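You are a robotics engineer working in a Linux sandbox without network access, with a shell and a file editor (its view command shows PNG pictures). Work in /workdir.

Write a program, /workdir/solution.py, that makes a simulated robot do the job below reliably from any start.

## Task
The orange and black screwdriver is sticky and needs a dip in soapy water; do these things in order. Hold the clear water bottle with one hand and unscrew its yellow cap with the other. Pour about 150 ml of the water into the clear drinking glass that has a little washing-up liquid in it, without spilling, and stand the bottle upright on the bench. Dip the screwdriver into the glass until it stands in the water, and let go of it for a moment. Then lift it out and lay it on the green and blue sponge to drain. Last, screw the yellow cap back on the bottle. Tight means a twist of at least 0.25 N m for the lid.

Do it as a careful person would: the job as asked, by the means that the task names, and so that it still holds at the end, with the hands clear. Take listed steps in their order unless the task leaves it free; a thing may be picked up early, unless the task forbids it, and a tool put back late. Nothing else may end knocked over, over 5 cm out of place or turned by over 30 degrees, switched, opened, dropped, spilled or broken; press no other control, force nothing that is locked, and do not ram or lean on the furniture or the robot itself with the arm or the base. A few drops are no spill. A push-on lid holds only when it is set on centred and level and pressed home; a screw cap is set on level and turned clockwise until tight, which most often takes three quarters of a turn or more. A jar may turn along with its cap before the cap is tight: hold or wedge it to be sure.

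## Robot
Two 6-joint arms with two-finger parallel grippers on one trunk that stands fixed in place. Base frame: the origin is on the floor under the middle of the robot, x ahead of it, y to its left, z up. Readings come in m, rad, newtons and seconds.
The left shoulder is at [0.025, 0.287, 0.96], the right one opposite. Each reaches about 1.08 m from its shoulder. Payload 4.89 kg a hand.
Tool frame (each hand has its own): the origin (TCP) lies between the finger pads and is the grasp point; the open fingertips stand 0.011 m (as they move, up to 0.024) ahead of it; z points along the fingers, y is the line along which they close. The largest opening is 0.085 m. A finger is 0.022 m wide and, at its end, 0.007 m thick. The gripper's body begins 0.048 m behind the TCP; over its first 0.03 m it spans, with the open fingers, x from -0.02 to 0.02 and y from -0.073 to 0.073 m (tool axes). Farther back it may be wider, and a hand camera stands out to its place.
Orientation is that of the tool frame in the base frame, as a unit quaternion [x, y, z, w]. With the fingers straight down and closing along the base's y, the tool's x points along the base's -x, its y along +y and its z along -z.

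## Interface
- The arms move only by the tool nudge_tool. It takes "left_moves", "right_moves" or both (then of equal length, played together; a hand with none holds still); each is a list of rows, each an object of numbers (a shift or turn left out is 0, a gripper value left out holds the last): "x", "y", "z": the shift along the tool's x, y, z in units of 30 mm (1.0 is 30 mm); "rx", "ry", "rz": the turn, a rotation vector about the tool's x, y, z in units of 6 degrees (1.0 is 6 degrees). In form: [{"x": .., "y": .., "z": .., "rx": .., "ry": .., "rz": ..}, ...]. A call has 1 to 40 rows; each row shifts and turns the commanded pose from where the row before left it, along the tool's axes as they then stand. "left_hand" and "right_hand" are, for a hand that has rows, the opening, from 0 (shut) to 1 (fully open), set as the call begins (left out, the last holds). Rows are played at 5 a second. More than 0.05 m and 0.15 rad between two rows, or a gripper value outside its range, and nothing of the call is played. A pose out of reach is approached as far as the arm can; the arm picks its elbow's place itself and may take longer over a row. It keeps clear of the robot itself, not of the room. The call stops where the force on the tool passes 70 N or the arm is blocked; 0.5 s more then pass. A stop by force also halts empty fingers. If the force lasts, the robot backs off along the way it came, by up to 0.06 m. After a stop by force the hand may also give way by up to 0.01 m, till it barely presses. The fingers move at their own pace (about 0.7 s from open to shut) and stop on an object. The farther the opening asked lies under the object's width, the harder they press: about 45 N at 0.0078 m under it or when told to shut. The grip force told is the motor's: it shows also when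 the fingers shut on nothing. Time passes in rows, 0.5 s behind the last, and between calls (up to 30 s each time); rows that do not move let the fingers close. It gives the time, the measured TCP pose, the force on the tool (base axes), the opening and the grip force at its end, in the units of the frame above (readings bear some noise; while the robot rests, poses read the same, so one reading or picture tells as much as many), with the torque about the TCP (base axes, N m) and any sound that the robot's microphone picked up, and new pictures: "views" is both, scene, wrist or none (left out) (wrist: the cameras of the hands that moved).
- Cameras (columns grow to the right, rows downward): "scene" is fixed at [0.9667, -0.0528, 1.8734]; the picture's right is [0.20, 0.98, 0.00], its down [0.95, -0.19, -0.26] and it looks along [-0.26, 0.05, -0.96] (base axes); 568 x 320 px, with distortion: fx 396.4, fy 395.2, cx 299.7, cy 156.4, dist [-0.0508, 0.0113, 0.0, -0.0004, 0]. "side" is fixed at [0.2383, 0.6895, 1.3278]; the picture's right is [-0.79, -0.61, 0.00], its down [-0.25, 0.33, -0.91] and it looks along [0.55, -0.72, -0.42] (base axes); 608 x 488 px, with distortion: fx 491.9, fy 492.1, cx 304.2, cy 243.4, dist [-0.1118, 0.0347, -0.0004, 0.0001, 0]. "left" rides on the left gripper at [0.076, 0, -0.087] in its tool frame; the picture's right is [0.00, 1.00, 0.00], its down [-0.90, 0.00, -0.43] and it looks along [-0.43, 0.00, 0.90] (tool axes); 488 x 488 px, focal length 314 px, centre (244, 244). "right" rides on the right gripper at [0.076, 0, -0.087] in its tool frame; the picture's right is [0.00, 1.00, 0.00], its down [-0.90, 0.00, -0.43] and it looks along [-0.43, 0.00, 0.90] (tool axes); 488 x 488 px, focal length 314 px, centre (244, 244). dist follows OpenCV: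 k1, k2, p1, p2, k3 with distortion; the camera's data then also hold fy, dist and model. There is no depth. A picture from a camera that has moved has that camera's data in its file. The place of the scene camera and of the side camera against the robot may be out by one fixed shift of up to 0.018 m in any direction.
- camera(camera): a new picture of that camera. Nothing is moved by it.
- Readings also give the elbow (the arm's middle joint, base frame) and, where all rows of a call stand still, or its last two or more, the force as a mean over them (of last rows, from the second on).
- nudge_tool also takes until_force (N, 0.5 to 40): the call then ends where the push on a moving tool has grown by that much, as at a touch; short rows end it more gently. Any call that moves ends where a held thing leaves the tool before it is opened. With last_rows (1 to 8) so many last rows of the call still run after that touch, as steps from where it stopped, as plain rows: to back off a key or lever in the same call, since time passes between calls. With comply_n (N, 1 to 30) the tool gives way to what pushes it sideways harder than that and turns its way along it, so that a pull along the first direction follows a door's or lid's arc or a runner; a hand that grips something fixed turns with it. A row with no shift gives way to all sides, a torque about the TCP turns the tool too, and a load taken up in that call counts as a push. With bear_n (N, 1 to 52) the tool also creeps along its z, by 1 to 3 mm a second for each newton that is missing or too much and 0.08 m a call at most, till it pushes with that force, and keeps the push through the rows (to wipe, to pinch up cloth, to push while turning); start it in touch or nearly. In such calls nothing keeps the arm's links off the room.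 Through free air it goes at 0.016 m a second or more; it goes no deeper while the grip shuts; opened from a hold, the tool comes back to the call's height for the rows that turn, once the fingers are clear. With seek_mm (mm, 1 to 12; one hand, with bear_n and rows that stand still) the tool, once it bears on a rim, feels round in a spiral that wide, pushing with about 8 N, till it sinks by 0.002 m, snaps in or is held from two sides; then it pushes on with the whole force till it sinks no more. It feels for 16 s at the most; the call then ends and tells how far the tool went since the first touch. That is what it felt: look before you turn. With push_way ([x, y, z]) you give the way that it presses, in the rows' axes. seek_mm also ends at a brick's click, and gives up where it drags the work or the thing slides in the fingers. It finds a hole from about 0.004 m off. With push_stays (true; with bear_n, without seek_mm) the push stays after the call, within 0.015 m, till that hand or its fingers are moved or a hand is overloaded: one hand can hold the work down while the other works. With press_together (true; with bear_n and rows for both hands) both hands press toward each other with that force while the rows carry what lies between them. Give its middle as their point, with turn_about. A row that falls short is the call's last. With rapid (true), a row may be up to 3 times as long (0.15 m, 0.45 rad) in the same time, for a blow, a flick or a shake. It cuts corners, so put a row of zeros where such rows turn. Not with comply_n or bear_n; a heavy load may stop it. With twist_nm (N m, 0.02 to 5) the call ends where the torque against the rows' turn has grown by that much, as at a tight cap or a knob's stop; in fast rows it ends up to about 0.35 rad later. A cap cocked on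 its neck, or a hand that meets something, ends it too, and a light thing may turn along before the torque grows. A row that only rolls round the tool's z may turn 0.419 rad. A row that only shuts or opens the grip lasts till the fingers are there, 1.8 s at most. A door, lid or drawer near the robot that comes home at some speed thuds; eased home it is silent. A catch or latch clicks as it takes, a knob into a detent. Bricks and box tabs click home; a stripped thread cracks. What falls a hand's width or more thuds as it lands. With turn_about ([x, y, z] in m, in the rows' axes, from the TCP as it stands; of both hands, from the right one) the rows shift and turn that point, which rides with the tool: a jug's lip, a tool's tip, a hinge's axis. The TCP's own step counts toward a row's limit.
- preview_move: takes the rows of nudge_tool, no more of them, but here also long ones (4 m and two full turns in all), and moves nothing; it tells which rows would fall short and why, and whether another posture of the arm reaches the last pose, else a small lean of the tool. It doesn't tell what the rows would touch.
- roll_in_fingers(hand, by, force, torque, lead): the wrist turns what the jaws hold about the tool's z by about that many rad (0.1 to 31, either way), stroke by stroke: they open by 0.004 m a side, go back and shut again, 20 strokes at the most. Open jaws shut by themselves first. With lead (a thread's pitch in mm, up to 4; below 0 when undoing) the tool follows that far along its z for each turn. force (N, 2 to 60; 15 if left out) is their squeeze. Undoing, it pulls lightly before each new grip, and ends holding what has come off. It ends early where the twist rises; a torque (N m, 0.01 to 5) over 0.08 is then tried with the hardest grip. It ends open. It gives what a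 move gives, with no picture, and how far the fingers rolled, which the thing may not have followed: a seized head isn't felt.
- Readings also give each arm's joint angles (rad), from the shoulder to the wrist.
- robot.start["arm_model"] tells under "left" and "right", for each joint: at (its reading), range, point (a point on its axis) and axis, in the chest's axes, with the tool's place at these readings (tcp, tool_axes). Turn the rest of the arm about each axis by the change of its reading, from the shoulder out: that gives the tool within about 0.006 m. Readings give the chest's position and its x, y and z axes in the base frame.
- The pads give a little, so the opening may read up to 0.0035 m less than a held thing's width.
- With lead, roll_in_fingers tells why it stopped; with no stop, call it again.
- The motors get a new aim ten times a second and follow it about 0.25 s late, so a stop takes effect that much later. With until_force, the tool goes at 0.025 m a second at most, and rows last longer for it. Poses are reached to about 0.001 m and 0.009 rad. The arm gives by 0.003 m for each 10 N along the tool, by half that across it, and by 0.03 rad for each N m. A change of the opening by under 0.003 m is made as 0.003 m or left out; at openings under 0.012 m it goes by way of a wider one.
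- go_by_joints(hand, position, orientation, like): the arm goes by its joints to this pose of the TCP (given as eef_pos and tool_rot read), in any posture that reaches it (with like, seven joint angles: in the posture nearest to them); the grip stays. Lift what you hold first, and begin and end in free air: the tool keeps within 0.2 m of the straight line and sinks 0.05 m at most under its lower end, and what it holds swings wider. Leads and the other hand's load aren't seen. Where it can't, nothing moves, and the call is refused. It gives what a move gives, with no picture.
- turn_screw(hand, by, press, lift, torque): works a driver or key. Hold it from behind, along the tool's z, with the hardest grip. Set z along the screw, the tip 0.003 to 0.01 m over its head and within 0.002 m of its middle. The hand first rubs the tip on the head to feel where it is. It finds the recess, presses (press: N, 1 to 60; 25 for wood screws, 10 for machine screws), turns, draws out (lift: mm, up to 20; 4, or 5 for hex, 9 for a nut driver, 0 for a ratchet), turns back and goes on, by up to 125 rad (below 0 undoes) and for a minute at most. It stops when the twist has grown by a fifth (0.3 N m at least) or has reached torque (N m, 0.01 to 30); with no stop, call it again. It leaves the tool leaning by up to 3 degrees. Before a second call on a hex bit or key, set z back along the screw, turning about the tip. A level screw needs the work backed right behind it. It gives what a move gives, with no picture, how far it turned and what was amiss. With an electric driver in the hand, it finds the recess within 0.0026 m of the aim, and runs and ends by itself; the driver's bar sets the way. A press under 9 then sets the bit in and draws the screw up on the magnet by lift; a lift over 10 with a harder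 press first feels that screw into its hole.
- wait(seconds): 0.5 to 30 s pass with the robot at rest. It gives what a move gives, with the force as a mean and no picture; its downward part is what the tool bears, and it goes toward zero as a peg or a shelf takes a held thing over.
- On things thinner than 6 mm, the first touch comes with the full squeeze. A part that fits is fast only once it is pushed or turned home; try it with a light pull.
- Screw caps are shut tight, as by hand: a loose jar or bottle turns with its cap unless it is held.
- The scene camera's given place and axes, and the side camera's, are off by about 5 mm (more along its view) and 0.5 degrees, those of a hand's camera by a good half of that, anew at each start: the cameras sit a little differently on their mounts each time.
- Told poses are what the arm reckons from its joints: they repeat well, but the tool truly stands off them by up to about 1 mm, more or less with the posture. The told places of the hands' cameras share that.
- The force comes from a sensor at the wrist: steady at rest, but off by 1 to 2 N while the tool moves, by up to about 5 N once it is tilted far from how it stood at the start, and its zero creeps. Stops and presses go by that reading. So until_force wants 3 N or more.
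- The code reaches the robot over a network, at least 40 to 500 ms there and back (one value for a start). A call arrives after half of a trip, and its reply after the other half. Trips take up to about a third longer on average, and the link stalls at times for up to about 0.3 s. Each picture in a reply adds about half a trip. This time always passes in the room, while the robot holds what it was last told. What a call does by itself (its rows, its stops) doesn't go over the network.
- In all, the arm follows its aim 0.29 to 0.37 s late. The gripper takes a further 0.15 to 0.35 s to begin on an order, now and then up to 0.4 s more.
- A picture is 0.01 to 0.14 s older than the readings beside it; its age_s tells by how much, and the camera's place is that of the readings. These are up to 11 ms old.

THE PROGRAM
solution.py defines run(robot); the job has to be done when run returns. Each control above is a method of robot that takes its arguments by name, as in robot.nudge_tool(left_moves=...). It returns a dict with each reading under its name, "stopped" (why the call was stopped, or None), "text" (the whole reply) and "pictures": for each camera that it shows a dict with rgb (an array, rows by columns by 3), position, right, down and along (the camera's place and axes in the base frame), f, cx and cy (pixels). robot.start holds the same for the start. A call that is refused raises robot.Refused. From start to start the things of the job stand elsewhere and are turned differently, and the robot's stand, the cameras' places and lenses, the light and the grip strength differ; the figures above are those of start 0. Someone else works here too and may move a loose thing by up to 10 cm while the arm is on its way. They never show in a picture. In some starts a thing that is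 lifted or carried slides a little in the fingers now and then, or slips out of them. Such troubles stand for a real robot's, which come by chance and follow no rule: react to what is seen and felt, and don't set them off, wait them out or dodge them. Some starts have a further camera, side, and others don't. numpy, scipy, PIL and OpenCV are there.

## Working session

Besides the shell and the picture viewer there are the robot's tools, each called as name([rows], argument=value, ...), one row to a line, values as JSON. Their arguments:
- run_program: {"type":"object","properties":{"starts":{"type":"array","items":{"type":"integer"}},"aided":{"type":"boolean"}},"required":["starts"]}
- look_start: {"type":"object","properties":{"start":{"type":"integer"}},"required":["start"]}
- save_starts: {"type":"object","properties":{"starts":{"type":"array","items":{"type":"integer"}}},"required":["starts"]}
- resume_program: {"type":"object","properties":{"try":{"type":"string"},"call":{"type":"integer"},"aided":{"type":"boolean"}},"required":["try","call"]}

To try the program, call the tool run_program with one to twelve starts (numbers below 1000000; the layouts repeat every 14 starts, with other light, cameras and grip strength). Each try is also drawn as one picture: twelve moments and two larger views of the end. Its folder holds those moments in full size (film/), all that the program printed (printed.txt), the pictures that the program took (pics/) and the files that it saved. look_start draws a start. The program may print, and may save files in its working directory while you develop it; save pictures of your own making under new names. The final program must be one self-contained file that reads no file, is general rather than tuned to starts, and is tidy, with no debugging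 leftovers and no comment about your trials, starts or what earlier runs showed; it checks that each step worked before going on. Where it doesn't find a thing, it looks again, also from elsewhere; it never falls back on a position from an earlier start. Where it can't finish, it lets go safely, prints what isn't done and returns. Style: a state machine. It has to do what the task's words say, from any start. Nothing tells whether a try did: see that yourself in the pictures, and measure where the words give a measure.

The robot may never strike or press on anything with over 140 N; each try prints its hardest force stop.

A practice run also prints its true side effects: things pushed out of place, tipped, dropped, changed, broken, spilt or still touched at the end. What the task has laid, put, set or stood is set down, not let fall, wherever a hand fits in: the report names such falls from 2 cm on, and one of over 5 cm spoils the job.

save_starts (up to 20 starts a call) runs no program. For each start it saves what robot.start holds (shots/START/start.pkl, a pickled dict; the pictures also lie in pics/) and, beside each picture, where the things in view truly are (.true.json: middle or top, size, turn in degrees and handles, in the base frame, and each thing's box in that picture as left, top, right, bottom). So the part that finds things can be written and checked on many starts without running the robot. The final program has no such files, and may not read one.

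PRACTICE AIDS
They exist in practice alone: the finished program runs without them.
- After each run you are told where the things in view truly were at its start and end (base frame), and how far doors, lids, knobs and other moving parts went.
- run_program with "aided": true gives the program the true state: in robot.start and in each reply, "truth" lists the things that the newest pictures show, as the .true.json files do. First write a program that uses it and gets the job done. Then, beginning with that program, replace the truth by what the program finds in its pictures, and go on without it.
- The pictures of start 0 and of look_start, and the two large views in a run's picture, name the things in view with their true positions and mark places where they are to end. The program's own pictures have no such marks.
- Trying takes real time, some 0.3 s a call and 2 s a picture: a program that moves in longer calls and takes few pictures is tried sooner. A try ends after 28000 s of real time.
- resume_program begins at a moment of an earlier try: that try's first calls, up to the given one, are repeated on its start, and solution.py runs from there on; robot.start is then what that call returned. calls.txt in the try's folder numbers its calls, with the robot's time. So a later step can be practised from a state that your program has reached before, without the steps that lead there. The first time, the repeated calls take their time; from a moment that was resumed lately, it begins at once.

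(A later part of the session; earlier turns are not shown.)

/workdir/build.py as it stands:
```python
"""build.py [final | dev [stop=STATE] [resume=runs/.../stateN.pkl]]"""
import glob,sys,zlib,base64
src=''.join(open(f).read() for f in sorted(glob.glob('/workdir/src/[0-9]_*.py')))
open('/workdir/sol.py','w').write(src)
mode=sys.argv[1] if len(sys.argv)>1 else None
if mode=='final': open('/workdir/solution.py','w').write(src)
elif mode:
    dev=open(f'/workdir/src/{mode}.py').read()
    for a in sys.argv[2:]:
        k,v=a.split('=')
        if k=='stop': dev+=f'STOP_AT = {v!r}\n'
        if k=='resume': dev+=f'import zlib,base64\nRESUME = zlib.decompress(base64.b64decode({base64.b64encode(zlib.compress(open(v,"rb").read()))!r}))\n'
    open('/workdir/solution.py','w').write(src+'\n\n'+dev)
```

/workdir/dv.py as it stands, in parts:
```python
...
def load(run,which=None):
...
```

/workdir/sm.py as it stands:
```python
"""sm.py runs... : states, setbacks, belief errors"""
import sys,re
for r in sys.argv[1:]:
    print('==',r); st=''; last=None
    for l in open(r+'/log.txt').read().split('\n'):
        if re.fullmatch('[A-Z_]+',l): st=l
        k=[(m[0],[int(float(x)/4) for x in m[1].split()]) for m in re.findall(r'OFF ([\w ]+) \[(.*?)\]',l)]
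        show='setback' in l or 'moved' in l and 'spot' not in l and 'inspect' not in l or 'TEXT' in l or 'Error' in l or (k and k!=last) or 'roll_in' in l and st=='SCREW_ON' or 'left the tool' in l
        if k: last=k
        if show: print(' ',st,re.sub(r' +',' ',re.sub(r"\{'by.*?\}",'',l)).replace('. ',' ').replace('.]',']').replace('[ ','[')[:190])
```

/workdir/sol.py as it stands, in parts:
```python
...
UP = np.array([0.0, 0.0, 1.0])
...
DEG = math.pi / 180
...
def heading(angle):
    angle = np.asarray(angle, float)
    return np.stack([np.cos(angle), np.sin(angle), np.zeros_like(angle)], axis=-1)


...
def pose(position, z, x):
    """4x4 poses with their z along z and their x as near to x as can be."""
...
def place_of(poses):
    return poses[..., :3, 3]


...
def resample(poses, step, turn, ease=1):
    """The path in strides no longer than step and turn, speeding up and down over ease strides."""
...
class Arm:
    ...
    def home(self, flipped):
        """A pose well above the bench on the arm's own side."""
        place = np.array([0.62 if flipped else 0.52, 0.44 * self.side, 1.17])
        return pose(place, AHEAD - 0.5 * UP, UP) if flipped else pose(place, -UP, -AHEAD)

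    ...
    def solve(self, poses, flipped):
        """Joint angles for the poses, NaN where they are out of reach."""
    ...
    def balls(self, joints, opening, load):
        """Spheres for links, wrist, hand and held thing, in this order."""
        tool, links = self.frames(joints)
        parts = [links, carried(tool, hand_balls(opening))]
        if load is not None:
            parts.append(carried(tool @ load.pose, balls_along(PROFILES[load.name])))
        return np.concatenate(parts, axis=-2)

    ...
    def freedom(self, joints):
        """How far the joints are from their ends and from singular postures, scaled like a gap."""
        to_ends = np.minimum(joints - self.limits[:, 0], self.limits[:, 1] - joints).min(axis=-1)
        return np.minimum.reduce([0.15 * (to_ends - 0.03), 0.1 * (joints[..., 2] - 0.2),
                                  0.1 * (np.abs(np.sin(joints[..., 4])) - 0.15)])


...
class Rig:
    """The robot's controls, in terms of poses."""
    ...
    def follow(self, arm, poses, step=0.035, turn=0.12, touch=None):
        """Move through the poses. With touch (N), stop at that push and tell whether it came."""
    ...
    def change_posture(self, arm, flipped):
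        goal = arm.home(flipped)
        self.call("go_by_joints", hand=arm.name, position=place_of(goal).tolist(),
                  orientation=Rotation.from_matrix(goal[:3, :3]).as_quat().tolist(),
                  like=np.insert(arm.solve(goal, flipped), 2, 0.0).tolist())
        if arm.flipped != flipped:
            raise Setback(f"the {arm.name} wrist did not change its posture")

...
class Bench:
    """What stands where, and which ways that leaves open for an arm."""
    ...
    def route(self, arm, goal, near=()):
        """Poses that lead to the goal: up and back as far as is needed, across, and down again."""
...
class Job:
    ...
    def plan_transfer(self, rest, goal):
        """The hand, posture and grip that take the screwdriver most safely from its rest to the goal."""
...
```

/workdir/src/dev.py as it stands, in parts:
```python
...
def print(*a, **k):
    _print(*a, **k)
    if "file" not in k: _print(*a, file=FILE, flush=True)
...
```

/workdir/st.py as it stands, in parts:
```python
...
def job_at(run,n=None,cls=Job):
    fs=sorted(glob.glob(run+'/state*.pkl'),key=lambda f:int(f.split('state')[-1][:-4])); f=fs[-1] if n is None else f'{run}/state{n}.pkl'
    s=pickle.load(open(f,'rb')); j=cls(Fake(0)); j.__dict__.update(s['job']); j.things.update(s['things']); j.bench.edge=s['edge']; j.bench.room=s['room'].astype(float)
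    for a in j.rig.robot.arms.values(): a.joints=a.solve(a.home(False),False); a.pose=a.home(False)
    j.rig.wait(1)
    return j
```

run_program(starts=[120,109,130,131,132,133,134,135,136,137,138,139], aided=true)

```text
start 120: the program ran to its end; ended at 473 s after 216 calls; force stops 0; side effects: none; picture: runs/023_start120/film.png
truly, at the start (base frame, m): water bottle middle [0.717, 0.088, 0.856], turned 33.0 degrees; drinking glass middle [0.797, -0.182, 0.805], turned -22.0 degrees; repair bench top top [0.96, -0.02, 0.75], turned 0.0 degrees; cross screwdriver middle [0.753, -0.076, 0.765], turned 168.0 degrees; sponge middle [0.801, 0.425, 0.766]; lid middle [0.717, 0.088, 0.96], turned 33.0 degrees
truly, at the end (base frame, m): water bottle middle [0.64, -0.36, 0.856], turned 12.0 degrees; drinking glass middle [0.797, -0.182, 0.805], turned -22.0 degrees; repair bench top top [0.96, -0.02, 0.75], turned 0.0 degrees; cross screwdriver middle [0.78, 0.403, 0.793], turned -122.0 degrees; sponge middle [0.801, 0.425, 0.766]; lid middle [0.64, -0.36, 0.96], turned 136.0 degrees
truly, parts that move: tape stop key slides from 0 (shut) to 4 (open) mm: -0 at the start, -0 to -0 on the way, -0 at the end; pedal footswitch slides from 0 (shut) to 3 (open) mm: -0 at the start, -0 to -0 on the way, -0 at the end; pedal power switch slides from 0 (shut) to 12 (open) mm: 0 at the start, 0 to 0 on the way, 0 at the end; echo time knob turns from 0 (shut) to 270 (open) degrees: 0 at the start, 0 to 0 on the way, 0 at the end; dock copy key slides from 0 (shut) to 3 (open) mm: -0 at the start, -0 to -0 on the way, -0 at the end; tape record key slides from 0 (shut) to 4 (open) mm: -0 at the start, -0 to -0 on the way, -0 at the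 end; tape play key slides from 0 (shut) to 4 (open) mm: -0 at the start, -0 to -0 on the way, -0 at the end; tape rewind key slides from 0 (shut) to 4 (open) mm: -0 at the start, -0 to -0 on the way, -0 at the end
SURVEY
HOLD_BOTTLE
STEADY_BOTTLE
UNSCREW
PUT_CAP_DOWN
POUR
STAND_BOTTLE
TAKE_DRIVER
DIP
TAKE_DRIVER
DRAIN
HOLD_BOTTLE
STEADY_BOTTLE
TAKE_CAP
SCREW_ON
CLEAR_HANDS
Done, with about 147 ml poured.

start 109: the program ran to its end; ended at 471 s after 216 calls; force stops 0; side effects: none; picture: runs/023_start109/film.png
truly, at the start (base frame, m): water bottle middle [0.714, 0.102, 0.856], turned -109.0 degrees; drinking glass middle [0.851, -0.066, 0.805], turned -5.0 degrees; repair bench top top [1.01, -0.02, 0.75], turned 0.0 degrees; cross screwdriver middle [0.857, -0.336, 0.765], turned -139.0 degrees; sponge middle [0.701, 0.351, 0.766]; lid middle [0.714, 0.102, 0.96], turned -110.0 degrees
truly, at the end (base frame, m): water bottle middle [0.689, 0.12, 0.856], turned -75.0 degrees; drinking glass middle [0.851, -0.066, 0.805], turned -5.0 degrees; repair bench top top [1.01, -0.02, 0.75], turned 0.0 degrees; cross screwdriver middle [0.733, 0.358, 0.794], turned 14.0 degrees; sponge middle [0.701, 0.351, 0.766]; lid middle [0.689, 0.12, 0.96], turned 84.0 degrees
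truly, parts that move: pedal footswitch slides from 0 (shut) to 3 (open) mm: -0 at the start, -0 to -0 on the way, -0 at the end; echo mix knob turns from 0 (shut) to 270 (open) degrees: 0 at the start, 0 to 0 on the way, 0 at the end; echo time knob turns from 0 (shut) to 270 (open) degrees: 0 at the start, 0 to 0 on the way, 0 at the end; tape rewind key slides from 0 (shut) to 4 (open) mm: -0 at the start, -0 to -0 on the way, -0 at the end; tape play key slides from 0 (shut) to 4 (open) mm: -0 at the start, -0 to -0 on the way, -0 at the end; tape stop key slides from 0 (shut) to 4 (open) mm: -0 at the start, -0 to -0 on the way, -0 at the end; tape record key slides from 0 (shut) to 4 (open) mm: -0 at the start, -0 to -0 on the way, -0 at the end; tape volume knob turns from 0 (shut) to 270 (open) degrees: 0 at the start, 0 to 0 on the way, 0 at the end
SURVEY
HOLD_BOTTLE
STEADY_BOTTLE
UNSCREW
PUT_CAP_DOWN
POUR
STAND_BOTTLE
TAKE_DRIVER
DIP
TAKE_DRIVER
DRAIN
HOLD_BOTTLE
STEADY_BOTTLE
TAKE_CAP
SCREW_ON
CLEAR_HANDS
Done, with about 152 ml poured.

start 130: the program ran to its end; ended at 501 s after 232 calls; force stops 0; side effects: none; picture: runs/023_start130/film.png
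truly, at the start (base frame, m): water bottle middle [0.613, -0.12, 0.856], turned -134.0 degrees; drinking glass middle [0.801, -0.139, 0.805], turned 172.0 degrees; repair bench top top [0.96, -0.07, 0.75], turned 0.0 degrees; cross screwdriver middle [0.847, -0.401, 0.765], turned -92.0 degrees; sponge middle [0.755, 0.381, 0.766]; lid middle [0.613, -0.12, 0.96], turned -134.0 degrees
truly, at the end (base frame, m): water bottle middle [0.801, -0.013, 0.856], turned -85.0 degrees; drinking glass middle [0.801, -0.139, 0.805], turned 172.0 degrees; repair bench top top [0.96, -0.07, 0.75], turned 0.0 degrees; cross screwdriver middle [0.735, 0.406, 0.795], turned 126.0 degrees; sponge middle [0.755, 0.381, 0.766]
truly, parts that move: tape rewind key slides from 0 (shut) to 4 (open) mm: -0 at the start, -0 to -0 on the way, -0 at the end; tape play key slides from 0 (shut) to 4 (open) mm: -0 at the start, -0 to -0 on the way, -0 at the end; tape stop key slides from 0 (shut) to 4 (open) mm: -0 at the start, -0 to -0 on the way, -0 at the end; pedal footswitch slides from 0 (shut) to 3 (open) mm: -0 at the start, -0 to -0 on the way, -0 at the end; echo time knob turns from 0 (shut) to 270 (open) degrees: 0 at the start, 0 to 0 on the way, 0 at the end; tape record key slides from 0 (shut) to 4 (open) mm: -0 at the start, -0 to -0 on the way, -0 at the end; tape volume knob turns from 0 (shut) to 270 (open) degrees: 0 at the start, 0 to 0 on the way, 0 at the end; dock copy key slides from 0 (shut) to 3 (open) mm: -0 at the start, -0 to -0 on the way, -0 at the end
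SURVEY
HOLD_BOTTLE
STEADY_BOTTLE
UNSCREW
PUT_CAP_DOWN
POUR
STAND_BOTTLE
TAKE_DRIVER
  setback: the driver is not to be seen where it was
SEARCH
TAKE_DRIVER
DIP
TAKE_DRIVER
DRAIN
HOLD_BOTTLE
STEADY_BOTTLE
TAKE_CAP
SCREW_ON
CLEAR_HANDS
Done, with about 146 ml poured.

start 131: the program ran to its end; ended at 569 s after 263 calls; force stops 0; side effects: none; picture: runs/023_start131/film.png
truly, at the start (base frame, m): water bottle middle [0.824, 0.109, 0.856], turned 145.0 degrees; drinking glass middle [0.881, -0.206, 0.805], turned 40.0 degrees; repair bench top top [1.01, -0.07, 0.75], turned 0.0 degrees; cross screwdriver middle [0.782, -0.572, 0.765], turned 157.0 degrees; sponge middle [0.772, 0.256, 0.766]; lid middle [0.824, 0.109, 0.96], turned 145.0 degrees
truly, at the end (base frame, m): water bottle middle [0.687, -0.159, 0.856], turned 107.0 degrees; drinking glass middle [0.881, -0.206, 0.805], turned 40.0 degrees; repair bench top top [1.01, -0.07, 0.75], turned 0.0 degrees; cross screwdriver middle [0.778, 0.226, 0.793], turned -77.0 degrees; sponge middle [0.771, 0.256, 0.766]; lid middle [0.687, -0.159, 0.96], turned -33.0 degrees
truly, parts that move: tape stop key slides from 0 (shut) to 4 (open) mm: -0 at the start, -0 to -0 on the way, -0 at the end; tape rewind key slides from 0 (shut) to 4 (open) mm: -0 at the start, -0 to -0 on the way, -0 at the end; tape volume knob turns from 0 (shut) to 270 (open) degrees: 0 at the start, 0 to 0 on the way, 0 at the end; pedal footswitch slides from 0 (shut) to 3 (open) mm: -0 at the start, -0 to -0 on the way, -0 at the end; pedal power switch slides from 0 (shut) to 12 (open) mm: 0 at the start, 0 to 0 on the way, 0 at the end; echo mix knob turns from 0 (shut) to 270 (open) degrees: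 0 at the start, 0 to 0 on the way, 0 at the end; echo time knob turns from 0 (shut) to 270 (open) degrees: 0 at the start, 0 to 0 on the way, 0 at the end; tape record key slides from 0 (shut) to 4 (open) mm: -0 at the start, -0 to -0 on the way, -0 at the end
SURVEY
HOLD_BOTTLE
STEADY_BOTTLE
UNSCREW
PUT_CAP_DOWN
POUR
STAND_BOTTLE
TAKE_DRIVER
  setback: the driver is not to be seen where it was
SEARCH
TAKE_DRIVER
DIP
TAKE_DRIVER
DRAIN
HOLD_BOTTLE
STEADY_BOTTLE
TAKE_CAP
SCREW_ON
CLEAR_HANDS
Done, with about 149 ml poured.

start 132: the program ran to its end; ended at 531 s after 243 calls; force stops 0; side effects: none; picture: runs/023_start132/film.png
truly, at the start (base frame, m): water bottle middle [0.606, 0.185, 0.856], turned 91.0 degrees; drinking glass middle [0.756, -0.038, 0.805], turned -110.0 degrees; repair bench top top [0.96, -0.02, 0.75], turned 0.0 degrees; cross screwdriver middle [0.66, -0.378, 0.765], turned 152.0 degrees; sponge middle [0.77, 0.517, 0.766]; lid middle [0.606, 0.185, 0.96], turned 91.0 degrees
truly, at the end (base frame, m): water bottle middle [0.641, -0.12, 0.856], turned 62.0 degrees; drinking glass middle [0.756, -0.038, 0.805], turned -110.0 degrees; repair bench top top [0.96, -0.02, 0.75], turned 0.0 degrees; cross screwdriver middle [0.743, 0.499, 0.795], turned -127.0 degrees; sponge middle [0.77, 0.517, 0.766]; lid middle [0.641, -0.12, 0.96], turned -125.0 degrees
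truly, parts that move: tape stop key slides from 0 (shut) to 4 (open) mm: -0 at the start, -0 to -0 on the way, -0 at the end; tape rewind key slides from 0 (shut) to 4 (open) mm: -0 at the start, -0 to -0 on the way, -0 at the end; tape volume knob turns from 0 (shut) to 270 (open) degrees: 0 at the start, 0 to 0 on the way, 0 at the end; pedal footswitch slides from 0 (shut) to 3 (open) mm: -0 at the start, -0 to -0 on the way, -0 at the end; echo time knob turns from 0 (shut) to 270 (open) degrees: 0 at the start, 0 to 0 on the way, 0 at the end; echo mix knob turns from 0 (shut) to 270 (open) degrees: 0 at the start, 0 to 0 on the way, 0 at the end; pedal power switch slides from 0 (shut) to 12 (open) mm: 0 at the start, 0 to 0 on the way, 0 at the end; dock copy key slides from 0 (shut) to 3 (open) mm: -0 at the start, -0 to -0 on the way, -0 at the end
SURVEY
HOLD_BOTTLE
STEADY_BOTTLE
UNSCREW
PUT_CAP_DOWN
POUR
STAND_BOTTLE
TAKE_DRIVER
DIP
TAKE_DRIVER
DRAIN
HOLD_BOTTLE
STEADY_BOTTLE
TAKE_CAP
SCREW_ON
  setback: the cap slipped out of the fingers
SEARCH
TAKE_CAP
SCREW_ON
CLEAR_HANDS
Done, with about 146 ml poured.

start 133: the program ran to its end; ended at 495 s after 230 calls; force stops 0; side effects: none; picture: runs/023_start133/film.png
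truly, at the start (base frame, m): water bottle middle [0.753, 0.303, 0.856], turned 88.0 degrees; drinking glass middle [0.795, -0.005, 0.805], turned 101.0 degrees; repair bench top top [0.96, -0.02, 0.75], turned 0.0 degrees; cross screwdriver middle [0.699, -0.493, 0.765], turned 61.0 degrees; sponge middle [0.688, 0.502, 0.766]; lid middle [0.753, 0.303, 0.96], turned 88.0 degrees
truly, at the end (base frame, m): water bottle middle [0.644, -0.36, 0.856], turned 60.0 degrees; drinking glass middle [0.795, -0.005, 0.805], turned 101.0 degrees; repair bench top top [0.96, -0.02, 0.75], turned 0.0 degrees; cross screwdriver middle [0.678, 0.473, 0.795], turned -104.0 degrees; sponge middle [0.688, 0.502, 0.766]; lid middle [0.644, -0.36, 0.96], turned -125.0 degrees
truly, parts that move: tape stop key slides from 0 (shut) to 4 (open) mm: -0 at the start, -0 to -0 on the way, -0 at the end; tape rewind key slides from 0 (shut) to 4 (open) mm: -0 at the start, -0 to -0 on the way, -0 at the end; tape play key slides from 0 (shut) to 4 (open) mm: -0 at the start, -0 to -0 on the way, -0 at the end; tape record key slides from 0 (shut) to 4 (open) mm: -0 at the start, -0 to -0 on the way, -0 at the end; tape volume knob turns from 0 (shut) to 270 (open) degrees: 0 at the start, 0 to 0 on the way, 0 at the end; tape recorder lid turns from 0 (shut) to 100 (open) degrees: -0 at the start, -0 to -0 on the way, -0 at the end; pedal footswitch slides from 0 (shut) to 3 (open) mm: -0 at the start, -0 to -0 on the way, -0 at the end; pedal power switch slides from 0 (shut) to 12 (open) mm: 0 at the start, 0 to 0 on the way, 0 at the end
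SURVEY
HOLD_BOTTLE
STEADY_BOTTLE
UNSCREW
PUT_CAP_DOWN
POUR
STAND_BOTTLE
TAKE_DRIVER
DIP
TAKE_DRIVER
DRAIN
HOLD_BOTTLE
STEADY_BOTTLE
TAKE_CAP
SCREW_ON
CLEAR_HANDS
Done, with about 149 ml poured.

start 134: the program ran to its end; ended at 392 s after 177 calls; force stops 0; side effects: none; picture: runs/023_start134/film.png
truly, at the start (base frame, m): water bottle middle [0.717, 0.088, 0.856], turned 33.0 degrees; drinking glass middle [0.797, -0.182, 0.805], turned -22.0 degrees; repair bench top top [0.96, -0.02, 0.75], turned 0.0 degrees; cross screwdriver middle [0.753, -0.076, 0.765], turned 168.0 degrees; sponge middle [0.801, 0.425, 0.766]; lid middle [0.717, 0.088, 0.96], turned 33.0 degrees; solid state drive middle [0.896, -0.05, 0.804], turned -90.0 degrees
truly, at the end (base frame, m): water bottle middle [0.64, -0.319, 0.856], turned 14.0 degrees; drinking glass middle [0.797, -0.182, 0.805], turned -22.0 degrees; repair bench top top [0.96, -0.02, 0.75], turned 0.0 degrees; cross screwdriver middle [0.797, -0.17, 0.854], turned -91.0 degrees; sponge middle [0.801, 0.425, 0.766]
truly, parts that move: tape stop key slides from 0 (shut) to 4 (open) mm: -0 at the start, -0 to -0 on the way, -0 at the end; pedal footswitch slides from 0 (shut) to 3 (open) mm: -0 at the start, -0 to -0 on the way, -0 at the end; pedal power switch slides from 0 (shut) to 12 (open) mm: 0 at the start, 0 to 0 on the way, 0 at the end; dock copy key slides from 0 (shut) to 3 (open) mm: -0 at the start, -0 to -0 on the way, -0 at the end
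SURVEY
HOLD_BOTTLE
STEADY_BOTTLE
UNSCREW
PUT_CAP_DOWN
POUR
STAND_BOTTLE
TAKE_DRIVER
DIP
TAKE_DRIVER
  setback: the left hand fell short (out of reach)
TAKE_DRIVER
  setback: the left hand fell short (out of reach)
TAKE_DRIVER
  setback: the left hand fell short (out of reach)
TAKE_DRIVER
  setback: the left hand fell short (out of reach)
TAKE_DRIVER
  setback: the left hand fell short (out of reach)
TAKE_DRIVER
  setback: the left hand fell short (out of reach)
Not done: laying the screwdriver on the sponge; screwing the cap on; clearing the hands.

start 135: the program ran to its end; ended at 538 s after 238 calls; force stops 0; side effects: none; picture: runs/023_start135/film.png
truly, at the start (base frame, m): water bottle middle [0.779, 0.077, 0.856], turned -174.0 degrees; drinking glass middle [0.79, -0.205, 0.805], turned -164.0 degrees; repair bench top top [0.96, -0.07, 0.75], turned 0.0 degrees; cross screwdriver middle [0.68, -0.339, 0.765], turned -9.0 degrees; sponge middle [0.79, 0.298, 0.766]; lid middle [0.779, 0.077, 0.96], turned -174.0 degrees
truly, at the end (base frame, m): water bottle middle [0.759, -0.039, 0.856], turned -145.0 degrees; drinking glass middle [0.79, -0.205, 0.805], turned -164.0 degrees; repair bench top top [0.96, -0.07, 0.75], turned 0.0 degrees; cross screwdriver middle [0.789, 0.266, 0.796], turned -87.0 degrees; sponge middle [0.79, 0.298, 0.766]
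truly, parts that move: tape rewind key slides from 0 (shut) to 4 (open) mm: -0 at the start, -0 to -0 on the way, -0 at the end; tape play key slides from 0 (shut) to 4 (open) mm: -0 at the start, -0 to -0 on the way, -0 at the end; tape stop key slides from 0 (shut) to 4 (open) mm: -0 at the start, -0 to -0 on the way, -0 at the end; tape volume knob turns from 0 (shut) to 270 (open) degrees: 0 at the start, 0 to 0 on the way, 0 at the end; pedal footswitch slides from 0 (shut) to 3 (open) mm: -0 at the start, -0 to -0 on the way, -0 at the end; dock copy key slides from 0 (shut) to 3 (open) mm: -0 at the start, -0 to -0 on the way, -0 at the end; tape record key slides from 0 (shut) to 4 (open) mm: -0 at the start, -0 to -0 on the way, -0 at the end; tape recorder lid turns from 0 (shut) to 100 (open) degrees: -0 at the start, -0 to -0 on the way, -0 at the end
SURVEY
HOLD_BOTTLE
STEADY_BOTTLE
UNSCREW
PUT_CAP_DOWN
POUR
STAND_BOTTLE
TAKE_DRIVER
DIP
TAKE_DRIVER
DRAIN
HOLD_BOTTLE
STEADY_BOTTLE
TAKE_CAP
SCREW_ON
CLEAR_HANDS
Done, with about 146 ml poured.

start 136: the program ran to its end; ended at 484 s after 224 calls; force stops 0; side effects: none; picture: runs/023_start136/film.png
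truly, at the start (base frame, m): water bottle middle [0.631, 0.225, 0.856], turned -68.0 degrees; drinking glass middle [0.69, -0.219, 0.805], turned -48.0 degrees; repair bench top top [0.96, -0.02, 0.75], turned 0.0 degrees; cross screwdriver middle [0.778, -0.372, 0.765], turned -33.0 degrees; sponge middle [0.727, 0.061, 0.766]; lid middle [0.631, 0.225, 0.96], turned -68.0 degrees
truly, at the end (base frame, m): water bottle middle [0.757, -0.111, 0.856], turned -104.0 degrees; drinking glass middle [0.69, -0.219, 0.805], turned -48.0 degrees; repair bench top top [0.96, -0.02, 0.75], turned 0.0 degrees; cross screwdriver middle [0.717, 0.033, 0.795], turned -134.0 degrees; sponge middle [0.727, 0.061, 0.766]
truly, parts that move: tape stop key slides from 0 (shut) to 4 (open) mm: -0 at the start, -0 to -0 on the way, -0 at the end; tape rewind key slides from 0 (shut) to 4 (open) mm: -0 at the start, -0 to -0 on the way, -0 at the end; tape volume knob turns from 0 (shut) to 270 (open) degrees: 0 at the start, 0 to 0 on the way, 0 at the end; tape play key slides from 0 (shut) to 4 (open) mm: -0 at the start, -0 to -0 on the way, -0 at the end; pedal power switch slides from 0 (shut) to 12 (open) mm: 0 at the start, 0 to 0 on the way, 0 at the end; pedal footswitch slides from 0 (shut) to 3 (open) mm: -0 at the start, -0 to -0 on the way, -0 at the end
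SURVEY
HOLD_BOTTLE
STEADY_BOTTLE
UNSCREW
PUT_CAP_DOWN
POUR
STAND_BOTTLE
TAKE_DRIVER
DIP
TAKE_DRIVER
DRAIN
HOLD_BOTTLE
STEADY_BOTTLE
TAKE_CAP
SCREW_ON
CLEAR_HANDS
Done, with about 147 ml poured.

start 137: the program ran to its end; ended at 469 s after 221 calls; force stops 0; side effects: none; picture: runs/023_start137/film.png
truly, at the start (base frame, m): water bottle middle [0.714, 0.102, 0.856], turned -109.0 degrees; drinking glass middle [0.851, -0.066, 0.805], turned -5.0 degrees; repair bench top top [1.01, -0.02, 0.75], turned 0.0 degrees; cross screwdriver middle [0.857, -0.336, 0.765], turned -139.0 degrees; sponge middle [0.701, 0.351, 0.766]; lid middle [0.714, 0.102, 0.96], turned -110.0 degrees
truly, at the end (base frame, m): water bottle middle [0.688, 0.121, 0.856], turned -78.0 degrees; drinking glass middle [0.851, -0.066, 0.805], turned -5.0 degrees; repair bench top top [1.01, -0.02, 0.75], turned 0.0 degrees; cross screwdriver middle [0.733, 0.357, 0.794], turned 15.0 degrees; sponge middle [0.701, 0.351, 0.766]; lid middle [0.688, 0.121, 0.96], turned 41.0 degrees
truly, parts that move: pedal footswitch slides from 0 (shut) to 3 (open) mm: -0 at the start, -0 to -0 on the way, -0 at the end; echo mix knob turns from 0 (shut) to 270 (open) degrees: 0 at the start, 0 to 0 on the way, 0 at the end; echo time knob turns from 0 (shut) to 270 (open) degrees: 0 at the start, 0 to 0 on the way, 0 at the end; tape rewind key slides from 0 (shut) to 4 (open) mm: -0 at the start, -0 to -0 on the way, -0 at the end; tape play key slides from 0 (shut) to 4 (open) mm: -0 at the start, -0 to -0 on the way, -0 at the end; tape stop key slides from 0 (shut) to 4 (open) mm: -0 at the start, -0 to -0 on the way, -0 at the end; tape record key slides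 from 0 (shut) to 4 (open) mm: -0 at the start, -0 to -0 on the way, -0 at the end; tape volume knob turns from 0 (shut) to 270 (open) degrees: 0 at the start, 0 to 0 on the way, 0 at the end
SURVEY
HOLD_BOTTLE
STEADY_BOTTLE
UNSCREW
PUT_CAP_DOWN
POUR
STAND_BOTTLE
TAKE_DRIVER
DIP
TAKE_DRIVER
DRAIN
HOLD_BOTTLE
STEADY_BOTTLE
TAKE_CAP
SCREW_ON
CLEAR_HANDS
Done, with about 147 ml poured.

start 138: the program ran to its end; ended at 562 s after 261 calls; force stops 0; side effects: none; picture: runs/023_start138/film.png
truly, at the start (base frame, m): water bottle middle [0.68, 0.235, 0.856], turned 38.0 degrees; drinking glass middle [0.783, 0.078, 0.805], turned -62.0 degrees; repair bench top top [1.01, -0.02, 0.75], turned 0.0 degrees; cross screwdriver middle [0.722, -0.472, 0.765], turned -56.0 degrees; sponge middle [0.732, 0.393, 0.766]; lid middle [0.68, 0.235, 0.96], turned 38.0 degrees
truly, at the end (base frame, m): water bottle middle [0.728, -0.12, 0.856], turned 4.0 degrees; drinking glass middle [0.783, 0.078, 0.805], turned -62.0 degrees; repair bench top top [1.01, -0.02, 0.75], turned 0.0 degrees; cross screwdriver middle [0.707, 0.371, 0.795], turned -122.0 degrees; sponge middle [0.732, 0.393, 0.766]; lid middle [0.728, -0.12, 0.96], turned -138.0 degrees
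truly, parts that move: tape stop key slides from 0 (shut) to 4 (open) mm: -0 at the start, -0 to -0 on the way, -0 at the end; tape rewind key slides from 0 (shut) to 4 (open) mm: -0 at the start, -0 to -0 on the way, -0 at the end; tape play key slides from 0 (shut) to 4 (open) mm: -0 at the start, -0 to -0 on the way, -0 at the end; tape volume knob turns from 0 (shut) to 270 (open) degrees: 0 at the start, 0 to 0 on the way, 0 at the end; echo mix knob turns from 0 (shut) to 270 (open) degrees: 0 at the start, 0 to 0 on the way, 0 at the end; echo time knob turns from 0 (shut) to 270 (open) degrees: 0 at the start, 0 to 0 on the way, 0 at the end; tape record key slides from 0 (shut) to 4 (open) mm: -0 at the start, -0 to -0 on the way, -0 at the end; tape recorder lid turns from 0 (shut) to 100 (open) degrees: -0 at the start, -0 to -0 on the way, -0 at the end
SURVEY
HOLD_BOTTLE
STEADY_BOTTLE
UNSCREW
PUT_CAP_DOWN
POUR
STAND_BOTTLE
TAKE_DRIVER
DIP
  setback: the driver slipped out of the fingers
SEARCH
TAKE_DRIVER
DIP
TAKE_DRIVER
DRAIN
HOLD_BOTTLE
STEADY_BOTTLE
TAKE_CAP
SCREW_ON
CLEAR_HANDS
Done, with about 149 ml poured.

start 139: the program ran to its end; ended at 480 s after 226 calls; force stops 0; side effects: none; picture: runs/023_start139/film.png
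truly, at the start (base frame, m): water bottle middle [0.622, 0.032, 0.856], turned -122.0 degrees; drinking glass middle [0.691, -0.252, 0.805], turned 20.0 degrees; repair bench top top [0.96, -0.07, 0.75], turned 0.0 degrees; cross screwdriver middle [0.722, -0.431, 0.765], turned 106.0 degrees; sponge middle [0.636, 0.387, 0.766]; lid middle [0.622, 0.032, 0.96], turned -122.0 degrees; tape stop key middle [0.909, 0.344, 0.794], slid to -0.0 (shut 0.0, open 0.004); cassette middle [0.88, 0.23, 0.754], turned -94.0 degrees; tape rewind key middle [0.907, 0.378, 0.794], slid to -0.0 (shut 0.0, open 0.004); tape play key middle [0.905, 0.412, 0.794], slid to -0.0 (shut 0.0, open 0.004); tape volume knob middle [0.942, 0.341, 0.796], turned to 0.0 degrees (shut 0.0, open 270.0)
truly, at the end (base frame, m): water bottle middle [0.634, -0.12, 0.856], turned -106.0 degrees; drinking glass middle [0.691, -0.252, 0.805], turned 20.0 degrees; repair bench top top [0.96, -0.07, 0.75], turned 0.0 degrees; cross screwdriver middle [0.643, 0.421, 0.796], turned 83.0 degrees; sponge middle [0.636, 0.387, 0.766]; lid middle [0.634, -0.12, 0.96], turned 18.0 degrees
truly, parts that move: tape stop key slides from 0 (shut) to 4 (open) mm: -0 at the start, -0 to -0 on the way, -0 at the end; tape rewind key slides from 0 (shut) to 4 (open) mm: -0 at the start, -0 to -0 on the way, -0 at the end; tape play key slides from 0 (shut) to 4 (open) mm: -0 at the start, -0 to -0 on the way, -0 at the end; tape volume knob turns from 0 (shut) to 270 (open) degrees: 0 at the start, 0 to 0 on the way, 0 at the end; pedal power switch slides from 0 (shut) to 12 (open) mm: 0 at the start, 0 to 0 on the way, 0 at the end; echo time knob turns from 0 (shut) to 270 (open) degrees: 0 at the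 start, 0 to 0 on the way, 0 at the end; echo mix knob turns from 0 (shut) to 270 (open) degrees: 0 at the start, 0 to 0 on the way, 0 at the end; tape record key slides from 0 (shut) to 4 (open) mm: -0 at the start, -0 to -0 on the way, -0 at the end
SURVEY
HOLD_BOTTLE
STEADY_BOTTLE
UNSCREW
PUT_CAP_DOWN
POUR
STAND_BOTTLE
TAKE_DRIVER
DIP
TAKE_DRIVER
DRAIN
HOLD_BOTTLE
STEADY_BOTTLE
TAKE_CAP
SCREW_ON
CLEAR_HANDS
Done, with about 150 ml poured.
```

```bash
cd /workdir; awk '/^DIP/{p=1} p' runs/023_start134/log.txt | grep -v "locate q\|^   view [0-9]* [a-z]*$" | cut -c1-330 | sed -n 12,50p; python3 sm.py runs/023_start13[018] | grep -v "POUR\|roll_in" | cut -c1-150
```

```text
   #146 t=314.0 nudge_tool right {'right_moves': 1, 'right_hand': 1.0} [ 0.7984 -0.1772  0.8918] F [ 2.3  0.3 -4.6] w 0.0853 
   #147 t=316.6 nudge_tool right {'right_moves': 9} [ 0.7982 -0.2567  0.8803] F [ 1.9  0.5 -4.5] w 0.0853 
   #148 t=319.2 wait right {'seconds': 2.0} [ 0.7983 -0.2566  0.8803] F [ 2.   0.3 -4.6] w 0.0853 
   spot driver [ 0.7976 -0.1203  0.945 ] moved [ -0.5  25.1 -12.2] err [0.2 2.6 0.6] tilt 63
 after DIP #150 cpu 11 {'glass': [0.798, -0.184], 'sponge': [0.801, 0.428], 'cap': [0.759, -0.439], 'bottle': [0.64, -0.32], 'driver': [0.798, -0.12]}
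TAKE_DRIVER
   #151 t=324.9 nudge_tool left {'left_moves': 22} [0.6201 0.44   1.1701] F [-1.4  0.8 -0.2] w 0.0853 
   #152 t=330.7 nudge_tool right {'right_moves': 25} [ 0.5192 -0.4408  1.1696] F [ 0.5 -1.2  0. ] w 0.0853 
   #154 t=331.9 nudge_tool left {'left_moves': 1, 'left_hand': 1.0} [0.62   0.4399 1.1704] F [-1.4  1.1 -0.2] w 0.0853 
   #155 t=335.9 go_by_joints left {} [0.5205 0.4399 1.1703] F [-0.2 -0.2 -0.1] w 0.0853 
   #156 t=340.1 nudge_tool left {'left_moves': 23} [ 0.5886 -0.0311  0.9883] F [-1.9  1.9 -0.6] w 0.0853 
      TEXT ["left hand out of reach, approached as far as the arm can: row 17 (row 17: the arm would meet the robot's body; short by 0.03 m and 0.105 rad)"]
 after TAKE_DRIVER #156 cpu 11 {'glass': [0.798, -0.184], 'sponge': [0.801, 0.428], 'cap': [0.759, -0.439], 'bottle': [0.64, -0.32], 'driver': [0.798, -0.12]}
  setback: the left hand fell short (out of reach)
   #157 t=344.3 nudge_tool left {'left_moves': 17} [0.5211 0.4415 1.1685] F [ 0.3 -0.3 -0.1] w 0.0853 
TAKE_DRIVER
   #159 t=345.5 nudge_tool left {'left_moves': 1, 'left_hand': 1.0} [0.5212 0.4413 1.1684] F [ 0.1 -0.2  0. ] w 0.0853 
   #160 t=349.7 nudge_tool left {'left_moves': 23} [ 0.5881 -0.0268  0.9909] F [-2.1  1.8 -0.8] w 0.0853 
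      TEXT ["left hand out of reach, approached as far as the arm can: row 17 (row 17: the arm would meet the robot's body; short by 0.031 m and 0.122 rad)"]
 after TAKE_DRIVER #160 cpu 11 {'glass': [0.798, -0.184], 'sponge': [0.801, 0.428], 'cap': [0.759, -0.439], 'bottle': [0.64, -0.32], 'driver': [0.798, -0.12]}
  setback: the left hand fell short (out of reach)
   #161 t=353.9 nudge_tool left {'left_moves': 17} [0.5212 0.44   1.1695] F [ 0.4 -0.4 -0.3] w 0.0853 
TAKE_DRIVER
   #163 t=355.1 nudge_tool left {'left_moves': 1, 'left_hand': 1.0} [0.5211 0.4399 1.1693] F [ 0.3 -0.3 -0.2] w 0.0853 
   #164 t=359.4 nudge_tool left {'left_moves': 23} [ 0.5855 -0.0362  0.9863] F [-2.   1.6 -1. ] w 0.0853 
      TEXT ["left hand out of reach, approached as far as the arm can: row 17 (row 17: the arm would meet the robot's body; short by 0.025 m and 0.087 rad)"]
 after TAKE_DRIVER #164 cpu 12 {'glass': [0.798, -0.184], 'sponge': [0.801, 0.428], 'cap': [0.759, -0.439], 'bottle': [0.64, -0.32], 'driver': [0.798, -0.12]}
  setback: the left hand fell short (out of reach)
   #165 t=363.6 nudge_tool left {'left_moves': 17} [0.5203 0.4402 1.1707] F [ 0.3 -0.2 -0.1] w 0.0853 
TAKE_DRIVER
   #167 t=364.9 nudge_tool left {'left_moves': 1, 'left_hand': 1.0} [0.5202 0.4399 1.1708] F [0.1 0.  0.3] w 0.0853 
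   #168 t=369.1 nudge_tool left {'left_moves': 23} [ 0.5865 -0.0319  0.9903] F [-2.1  1.9 -0.4] w 0.0853 
      TEXT ["left hand out of reach, approached as far as the arm can: row 17 (row 17: the arm would meet the robot's body; short by 0.03 m and 0.105 rad)"]
 after TAKE_DRIVER #168 cpu 12 {'glass': [0.798, -0.184], 'sponge': [0.801, 0.428], 'cap': [0.759, -0.439], 'bottle': [0.64, -0.32], 'driver': [0.798, -0.12]}
  setback: the left hand fell short (out of reach)
   #169 t=373.2 nudge_tool left {'left_moves': 17} [0.5201 0.4402 1.1709] F [0.5 0.3 0.1] w 0.0853 
TAKE_DRIVER
   #171 t=374.5 nudge_tool left {'left_moves': 1, 'left_hand': 1.0} [0.5202 0.4401 1.1706] F [ 0.  -0.1 -0.1] w 0.0853 
   #172 t=378.6 nudge_tool left {'left_moves': 23} [ 0.5854 -0.0333  0.9883] F [-2.2  1.9 -0.6] w 0.0853 
== runs/023_start130
  TAKE_DRIVER  view 44 right OFF driver [62 -39 -2] tilt 0 vs 87
  TAKE_DRIVER  setback: the driver is not to be seen where it was
  DIP  view 53 left OFF held driver [3 -2 3] tilt 76 vs 15
  DIP  view 55 left OFF held driver [5 -2 2] tilt 75 vs 15
  TAKE_DRIVER  view 58 scene OFF driver [6 -5 3] tilt 62 vs 25
  DRAIN  view 61 left OFF held driver [1 -4 -1] tilt 24 vs 87
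  SCREW_ON  view 70 right OFF held cap [1 -0 -4] tilt 1 vs 0
== runs/023_start131
  TAKE_DRIVER  view 54 right OFF driver [8 92 -2] tilt 0 vs 87
  TAKE_DRIVER  setback: the driver is not to be seen where it was
  DIP  view 63 left OFF held driver [2 2 3] tilt 74 vs 15
  TAKE_DRIVER  view 68 scene OFF driver [17 15 -3] tilt 65 vs 11
  DRAIN  view 71 left OFF held driver [-3 3 2] tilt 80 vs 88
  DRAIN  view 72 left OFF held driver [-3 3 5] tilt 80 vs 86
== runs/023_start138
  DIP  #162 t=328.2 nudge_tool right {'right_moves': 38} [0.7002 -0.3435 0.9627] F [-0.5 0.1 -0.7] w 0.0 stopped in row 9 (right hand): the held thing
  DIP  setback: the driver slipped out of the fingers
  DIP  view 61 left OFF held driver [4 0 4] tilt 72 vs 15
  DIP  view 63 left OFF held driver [6 0 3] tilt 72 vs 15
  DIP  view 64 left OFF driver [-0 0 8] tilt 62 vs 15
  DRAIN  view 69 left OFF held driver [0 3 4] tilt 18 vs 88
  DRAIN  view 71 left OFF driver [10 -3 -0] tilt 7 vs 87
```

```bash
cd /workdir && cat st.py; grep -h "robot's body\|out of reach" runs/0*/log.txt | cut -c1-200 | sort | uniq -c | sort -rn | head; ls runs/023_start134/ | head -40; python3 - <<'E'
import pickle
s=pickle.load(open('shots/0/start.pkl','rb')); print([k for k in s]); print(s['arm_model']['left']['range'], s['arm_model']['left']['point'])
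E
```

```text
"""job_at(run,n): a Job on the kinematic fake robot with the beliefs of runs/X/stateN.pkl"""
from t_fake import *
def job_at(run,n=None,cls=Job):
    fs=sorted(glob.glob(run+'/state*.pkl'),key=lambda f:int(f.split('state')[-1][:-4])); f=fs[-1] if n is None else f'{run}/state{n}.pkl'
    s=pickle.load(open(f,'rb')); j=cls(Fake(0)); j.__dict__.update(s['job']); j.things.update(s['things']); j.bench.edge=s['edge']; j.bench.room=s['room'].astype(float)
    for a in j.rig.robot.arms.values(): a.joints=a.solve(a.home(False),False); a.pose=a.home(False)
    j.rig.wait(1)
    return j
      6   setback: the left hand fell short (out of reach)
      2       TEXT ['left hand out of reach, approached as far as the arm can: row 20 (row 20: the arm would meet the other arm; short by 0.027 m and 0.0 rad)']
      2       TEXT ['left hand out of reach, approached as far as the arm can: row 20 (row 20: the arm would meet the other arm; short by 0.026 m and 0.0 rad)']
      2       TEXT ['left hand out of reach, approached as far as the arm can: row 16 (row 16: the arm would meet the other arm; short by 0.034 m and 0.0 rad)']
      2       TEXT ['left hand out of reach, approached as far as the arm can: row 15 (row 15: the arm would meet the other arm; short by 0.004 m and 0.0 rad)']
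      2       TEXT ["left hand out of reach, approached as far as the arm can: row 17 (row 17: the arm would meet the robot's body; short by 0.03 m and 0.105 rad)"]
      1       TEXT ['left hand out of reach, approached as far as the arm can: row 20 (row 20: the arm would meet the other arm; short by 0.028 m and 0.0 rad)']
      1       TEXT ['left hand out of reach, approached as far as the arm can: row 16 (row 16: the arm would meet the other arm; short by 0.035 m and 0.0 rad)']
      1       TEXT ['left hand out of reach, approached as far as the arm can: row 16 (row 16: the arm would meet the other arm; short by 0.033 m and 0.0 rad)']
      1       TEXT ["left hand out of reach, approached as far as the arm can: row 17 (row 17: the arm would meet the robot's body; short by 0.031 m and 0.122 rad)"]
calls.txt
film
film.png
log.txt
pics
printed.txt
solution.py
state114.pkl
state126.pkl
state13.pkl
state135.pkl
state150.pkl
state156.pkl
state160.pkl
state164.pkl
state168.pkl
state172.pkl
state176.pkl
state22.pkl
state30.pkl
state38.pkl
views.pkl
['stopped', 'text', 't', 'left_eef_pos', 'left_tool_rot', 'left_wrist_force', 'left_ft_torque', 'left_grip_width', 'left_finger_force', 'left_joint angles', 'left_elbow', 'right_eef_pos', 'right_tool_rot', 'right_wrist_force', 'right_ft_torque', 'right_grip_width', 'right_finger_force', 'right_joint angles', 'right_elbow', 'chest position', 'chest axes', 'pictures', 'arm_model']
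[[-2.96706, 2.96706], [-1.65806, 1.95477], [0.0, 0.0], [0.03491, 2.86234], [-1.15192, 4.76475], [-2.96706, 2.96706], [-3.05433, 3.05433]] [[0.06, 0.42, 0.0], [0.0245, 0.2867, 0.0], [0.0245, 0.2867, 0.0], [0.0962, 0.4031, 0.4232], [0.4741, 0.3024, 0.45], [0.4414, 0.1797, 0.45], [0.5386, 0.1541, 0.3505]]
```

View /workdir/runs/023_start134/film.png

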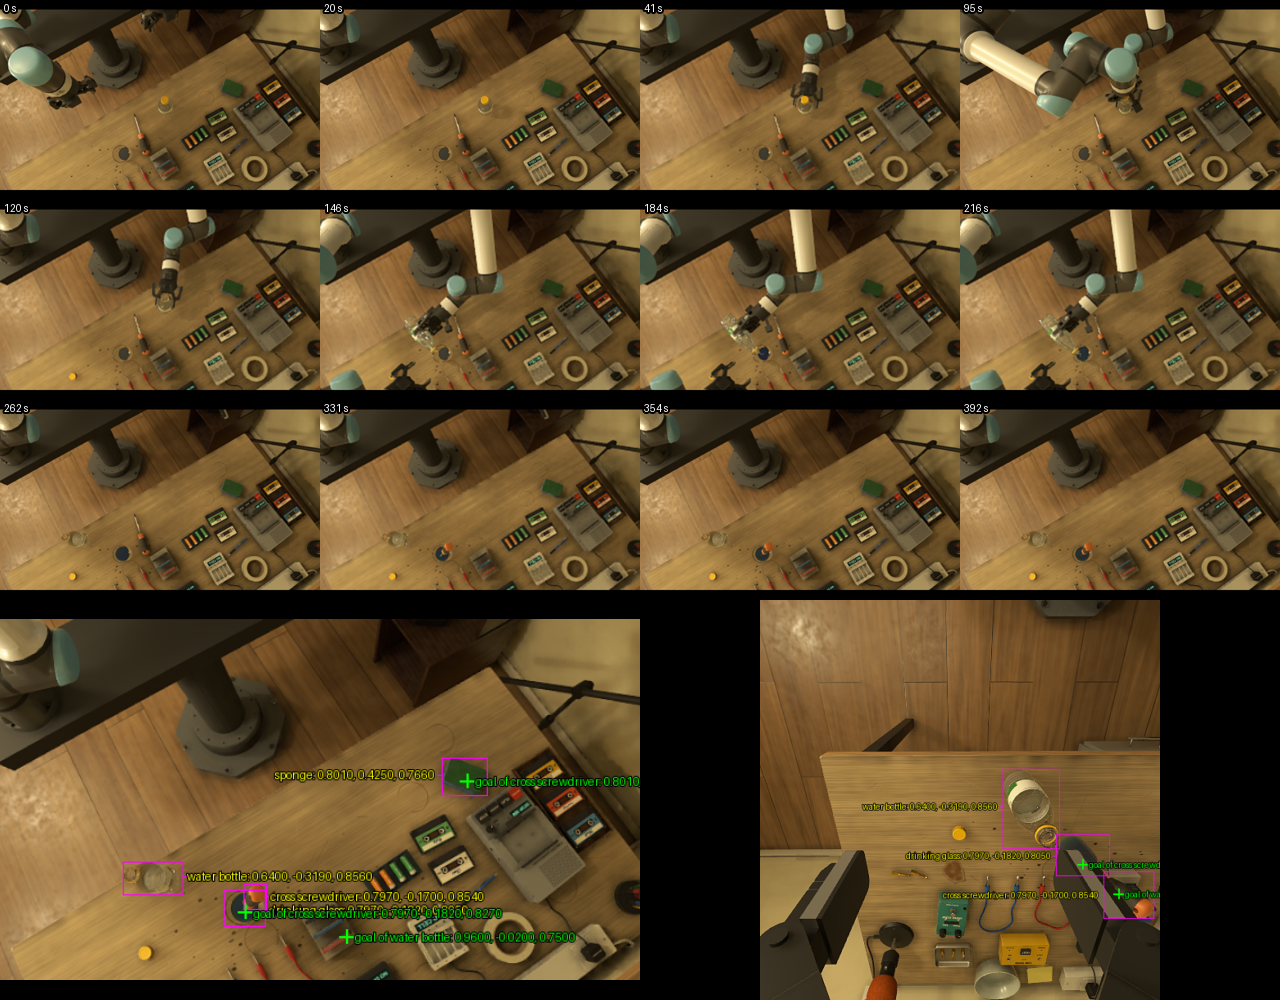

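```bash
cd /workdir && cat > t_b.py <<'E'
from st import *
j=job_at('runs/023_start134',150)
t=j.plan_transfer('glass','sponge'); a=t.pick.arm; print(a.name,t.pick.flipped,t.risk)
path=j.bench.route(a,t.pick.path[0]); path=resample(np.concatenate([a.pose[None],path]),0.035,0.12,3)[1:]
q=a.solve(path,False); B=a.balls(q,0.085,None)
for k in range(12,len(path)): print(k+1,place_of(path[k]),q[k].round(2),'end',B[k,9,:3].round(2),'corner',B[k,11,:3].round(2),'wrist',B[k,13,:3].round(2),'minx',(B[k,6:,0]-B[k,6:,3]).min().round(3))
print(t.pick.path[:,:3,2:].reshape(-1,6).round(2))
E
python3 t_b.py; grep -l "meet the other arm" runs/0*/log.txt; grep -B1 -A3 "meet the other arm" runs/023*/log.txt | cut -c1-220 | head -20
```

```text
left False 1.0196533153876584
13 [0.574 0.059 1.024] [0.71 0.44 1.93 3.1  2.5  0.64] end [0.41 0.12 1.07] corner [0.31 0.03 1.05] wrist [ 0.36 -0.03  1.14] minx 0.26
14 [0.579 0.029 1.013] [0.75 0.54 1.87 3.23 2.56 0.68] end [0.41 0.09 1.03] corner [0.31 0.   1.02] wrist [ 0.36 -0.06  1.11] minx 0.262
15 [ 0.583 -0.001  1.001] [0.79 0.65 1.8  3.36 2.6  0.7 ] end [0.42 0.06 1.  ] corner [ 0.32 -0.03  0.99] wrist [ 0.35 -0.08  1.08] minx 0.267
16 [ 0.587 -0.03   0.99 ] [0.82 0.75 1.71 3.47 2.64 0.72] end [0.43 0.03 0.97] corner [ 0.32 -0.06  0.95] wrist [ 0.35 -0.11  1.06] minx 0.273
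17 [ 0.591 -0.059  0.979] [0.85 0.85 1.6  3.57 2.67 0.74] end [ 0.44 -0.01  0.94] corner [ 0.33 -0.09  0.92] wrist [ 0.35 -0.13  1.03] minx 0.281
18 [ 0.595 -0.087  0.968] [0.87 0.94 1.49 3.64 2.69 0.77] end [ 0.45 -0.04  0.91] corner [ 0.34 -0.12  0.9 ] wrist [ 0.35 -0.16  1.01] minx 0.289
19 [ 0.614 -0.111  0.956] [0.87 1.02 1.37 3.62 2.69 0.77] end [ 0.47 -0.06  0.9 ] corner [ 0.36 -0.15  0.88] wrist [ 0.37 -0.18  0.99] minx 0.309
20 [ 0.637 -0.132  0.942] [0.87 1.1  1.23 3.57 2.69 0.76] end [ 0.49 -0.09  0.88] corner [ 0.38 -0.17  0.87] wrist [ 0.39 -0.2   0.98] minx 0.332
21 [ 0.66  -0.154  0.929] [0.86 1.18 1.09 3.51 2.69 0.76] end [ 0.51 -0.11  0.87] corner [ 0.41 -0.19  0.86] wrist [ 0.42 -0.22  0.97] minx 0.355
22 [ 0.675 -0.169  0.92 ] [0.86 1.24 0.98 3.46 2.68 0.76] end [ 0.53 -0.12  0.86] corner [ 0.42 -0.21  0.85] wrist [ 0.43 -0.24  0.96] minx 0.37
23 [ 0.683 -0.176  0.916] [0.86 1.27 0.92 3.44 2.68 0.76] end [ 0.53 -0.13  0.86] corner [ 0.43 -0.21  0.84] wrist [ 0.44 -0.24  0.95] minx 0.378
[[ 0.95  0.68  0.27 -0.18 -0.14  0.92]
 [ 0.95  0.74  0.27 -0.16 -0.14  0.91]
 [ 0.95  0.79  0.27 -0.15 -0.14  0.9 ]
 [ 0.95  0.79  0.27 -0.12 -0.14  0.96]
 [ 0.95  0.79  0.27 -0.08 -0.14  1.02]]
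runs/011_start10/log.txt
runs/011_start2/log.txt
```

```bash
cd /workdir && cat > src/probe.py <<'E'


import pickle
def run(robot):
    rig = Rig(robot); bench = Bench(rig); bench.edge = 0.585; rng = np.random.default_rng(1); out = []
    for arm in rig.arms: rig.follow(arm, bench.route(arm, arm.home(False)))
    bench.things["x"] = None; bench.things.clear()
    shown = 0
    for flipped in (False, True):
      for arm in rig.arms:
        if flipped: rig.change_posture(arm, True)
        n = 0
        while n < (130 if arm.name == "left" else 50):
            p = np.array([rng.uniform(0.45, 0.8), arm.side * rng.uniform(-0.4, 0.5), rng.uniform(0.8, 1.1)])
            z = heading(rng.uniform(-1.6, 1.6)) * 1.0 - rng.uniform(-0.2, 1.2) * UP
            goal = pose(p, z, rng.normal(size=3))
            q = arm.solve(goal, flipped)
            if not arm.freedom(q) > 0: continue
            b = arm.balls(q, 0.085, None)
            if (b[5:, 0] - b[5:, 3]).min() > 0.34: continue
            try: path = bench.route(arm, goal)
            except Setback: continue
            path = resample(np.concatenate([arm.pose[None], path]), 0.04, 0.13)
            if len(path) > 40: continue
            steps = np.linalg.inv(path[:-1]) @ path[1:]
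            numbers = np.hstack([place_of(steps) / 0.03, Rotation.from_matrix(steps[:, :3, :3]).as_rotvec() / (6 * DEG)])
            rows = [dict(zip(("x", "y", "z", "rx", "ry", "rz"), row)) for row in numbers.round(5).tolist()]
            try: r = robot.preview_move(**{arm.name + "_moves": rows})
            except robot.Refused as e: print("refused", e); continue
            n += 1
            out.append((arm.name, flipped, path[1:], r["text"]))
            if shown < 3: print({k: v for k, v in r.items()}); shown += 1
            pickle.dump(out, open("probe.pkl", "wb"))
E
python3 build.py probe
```

```text
(no output)
```

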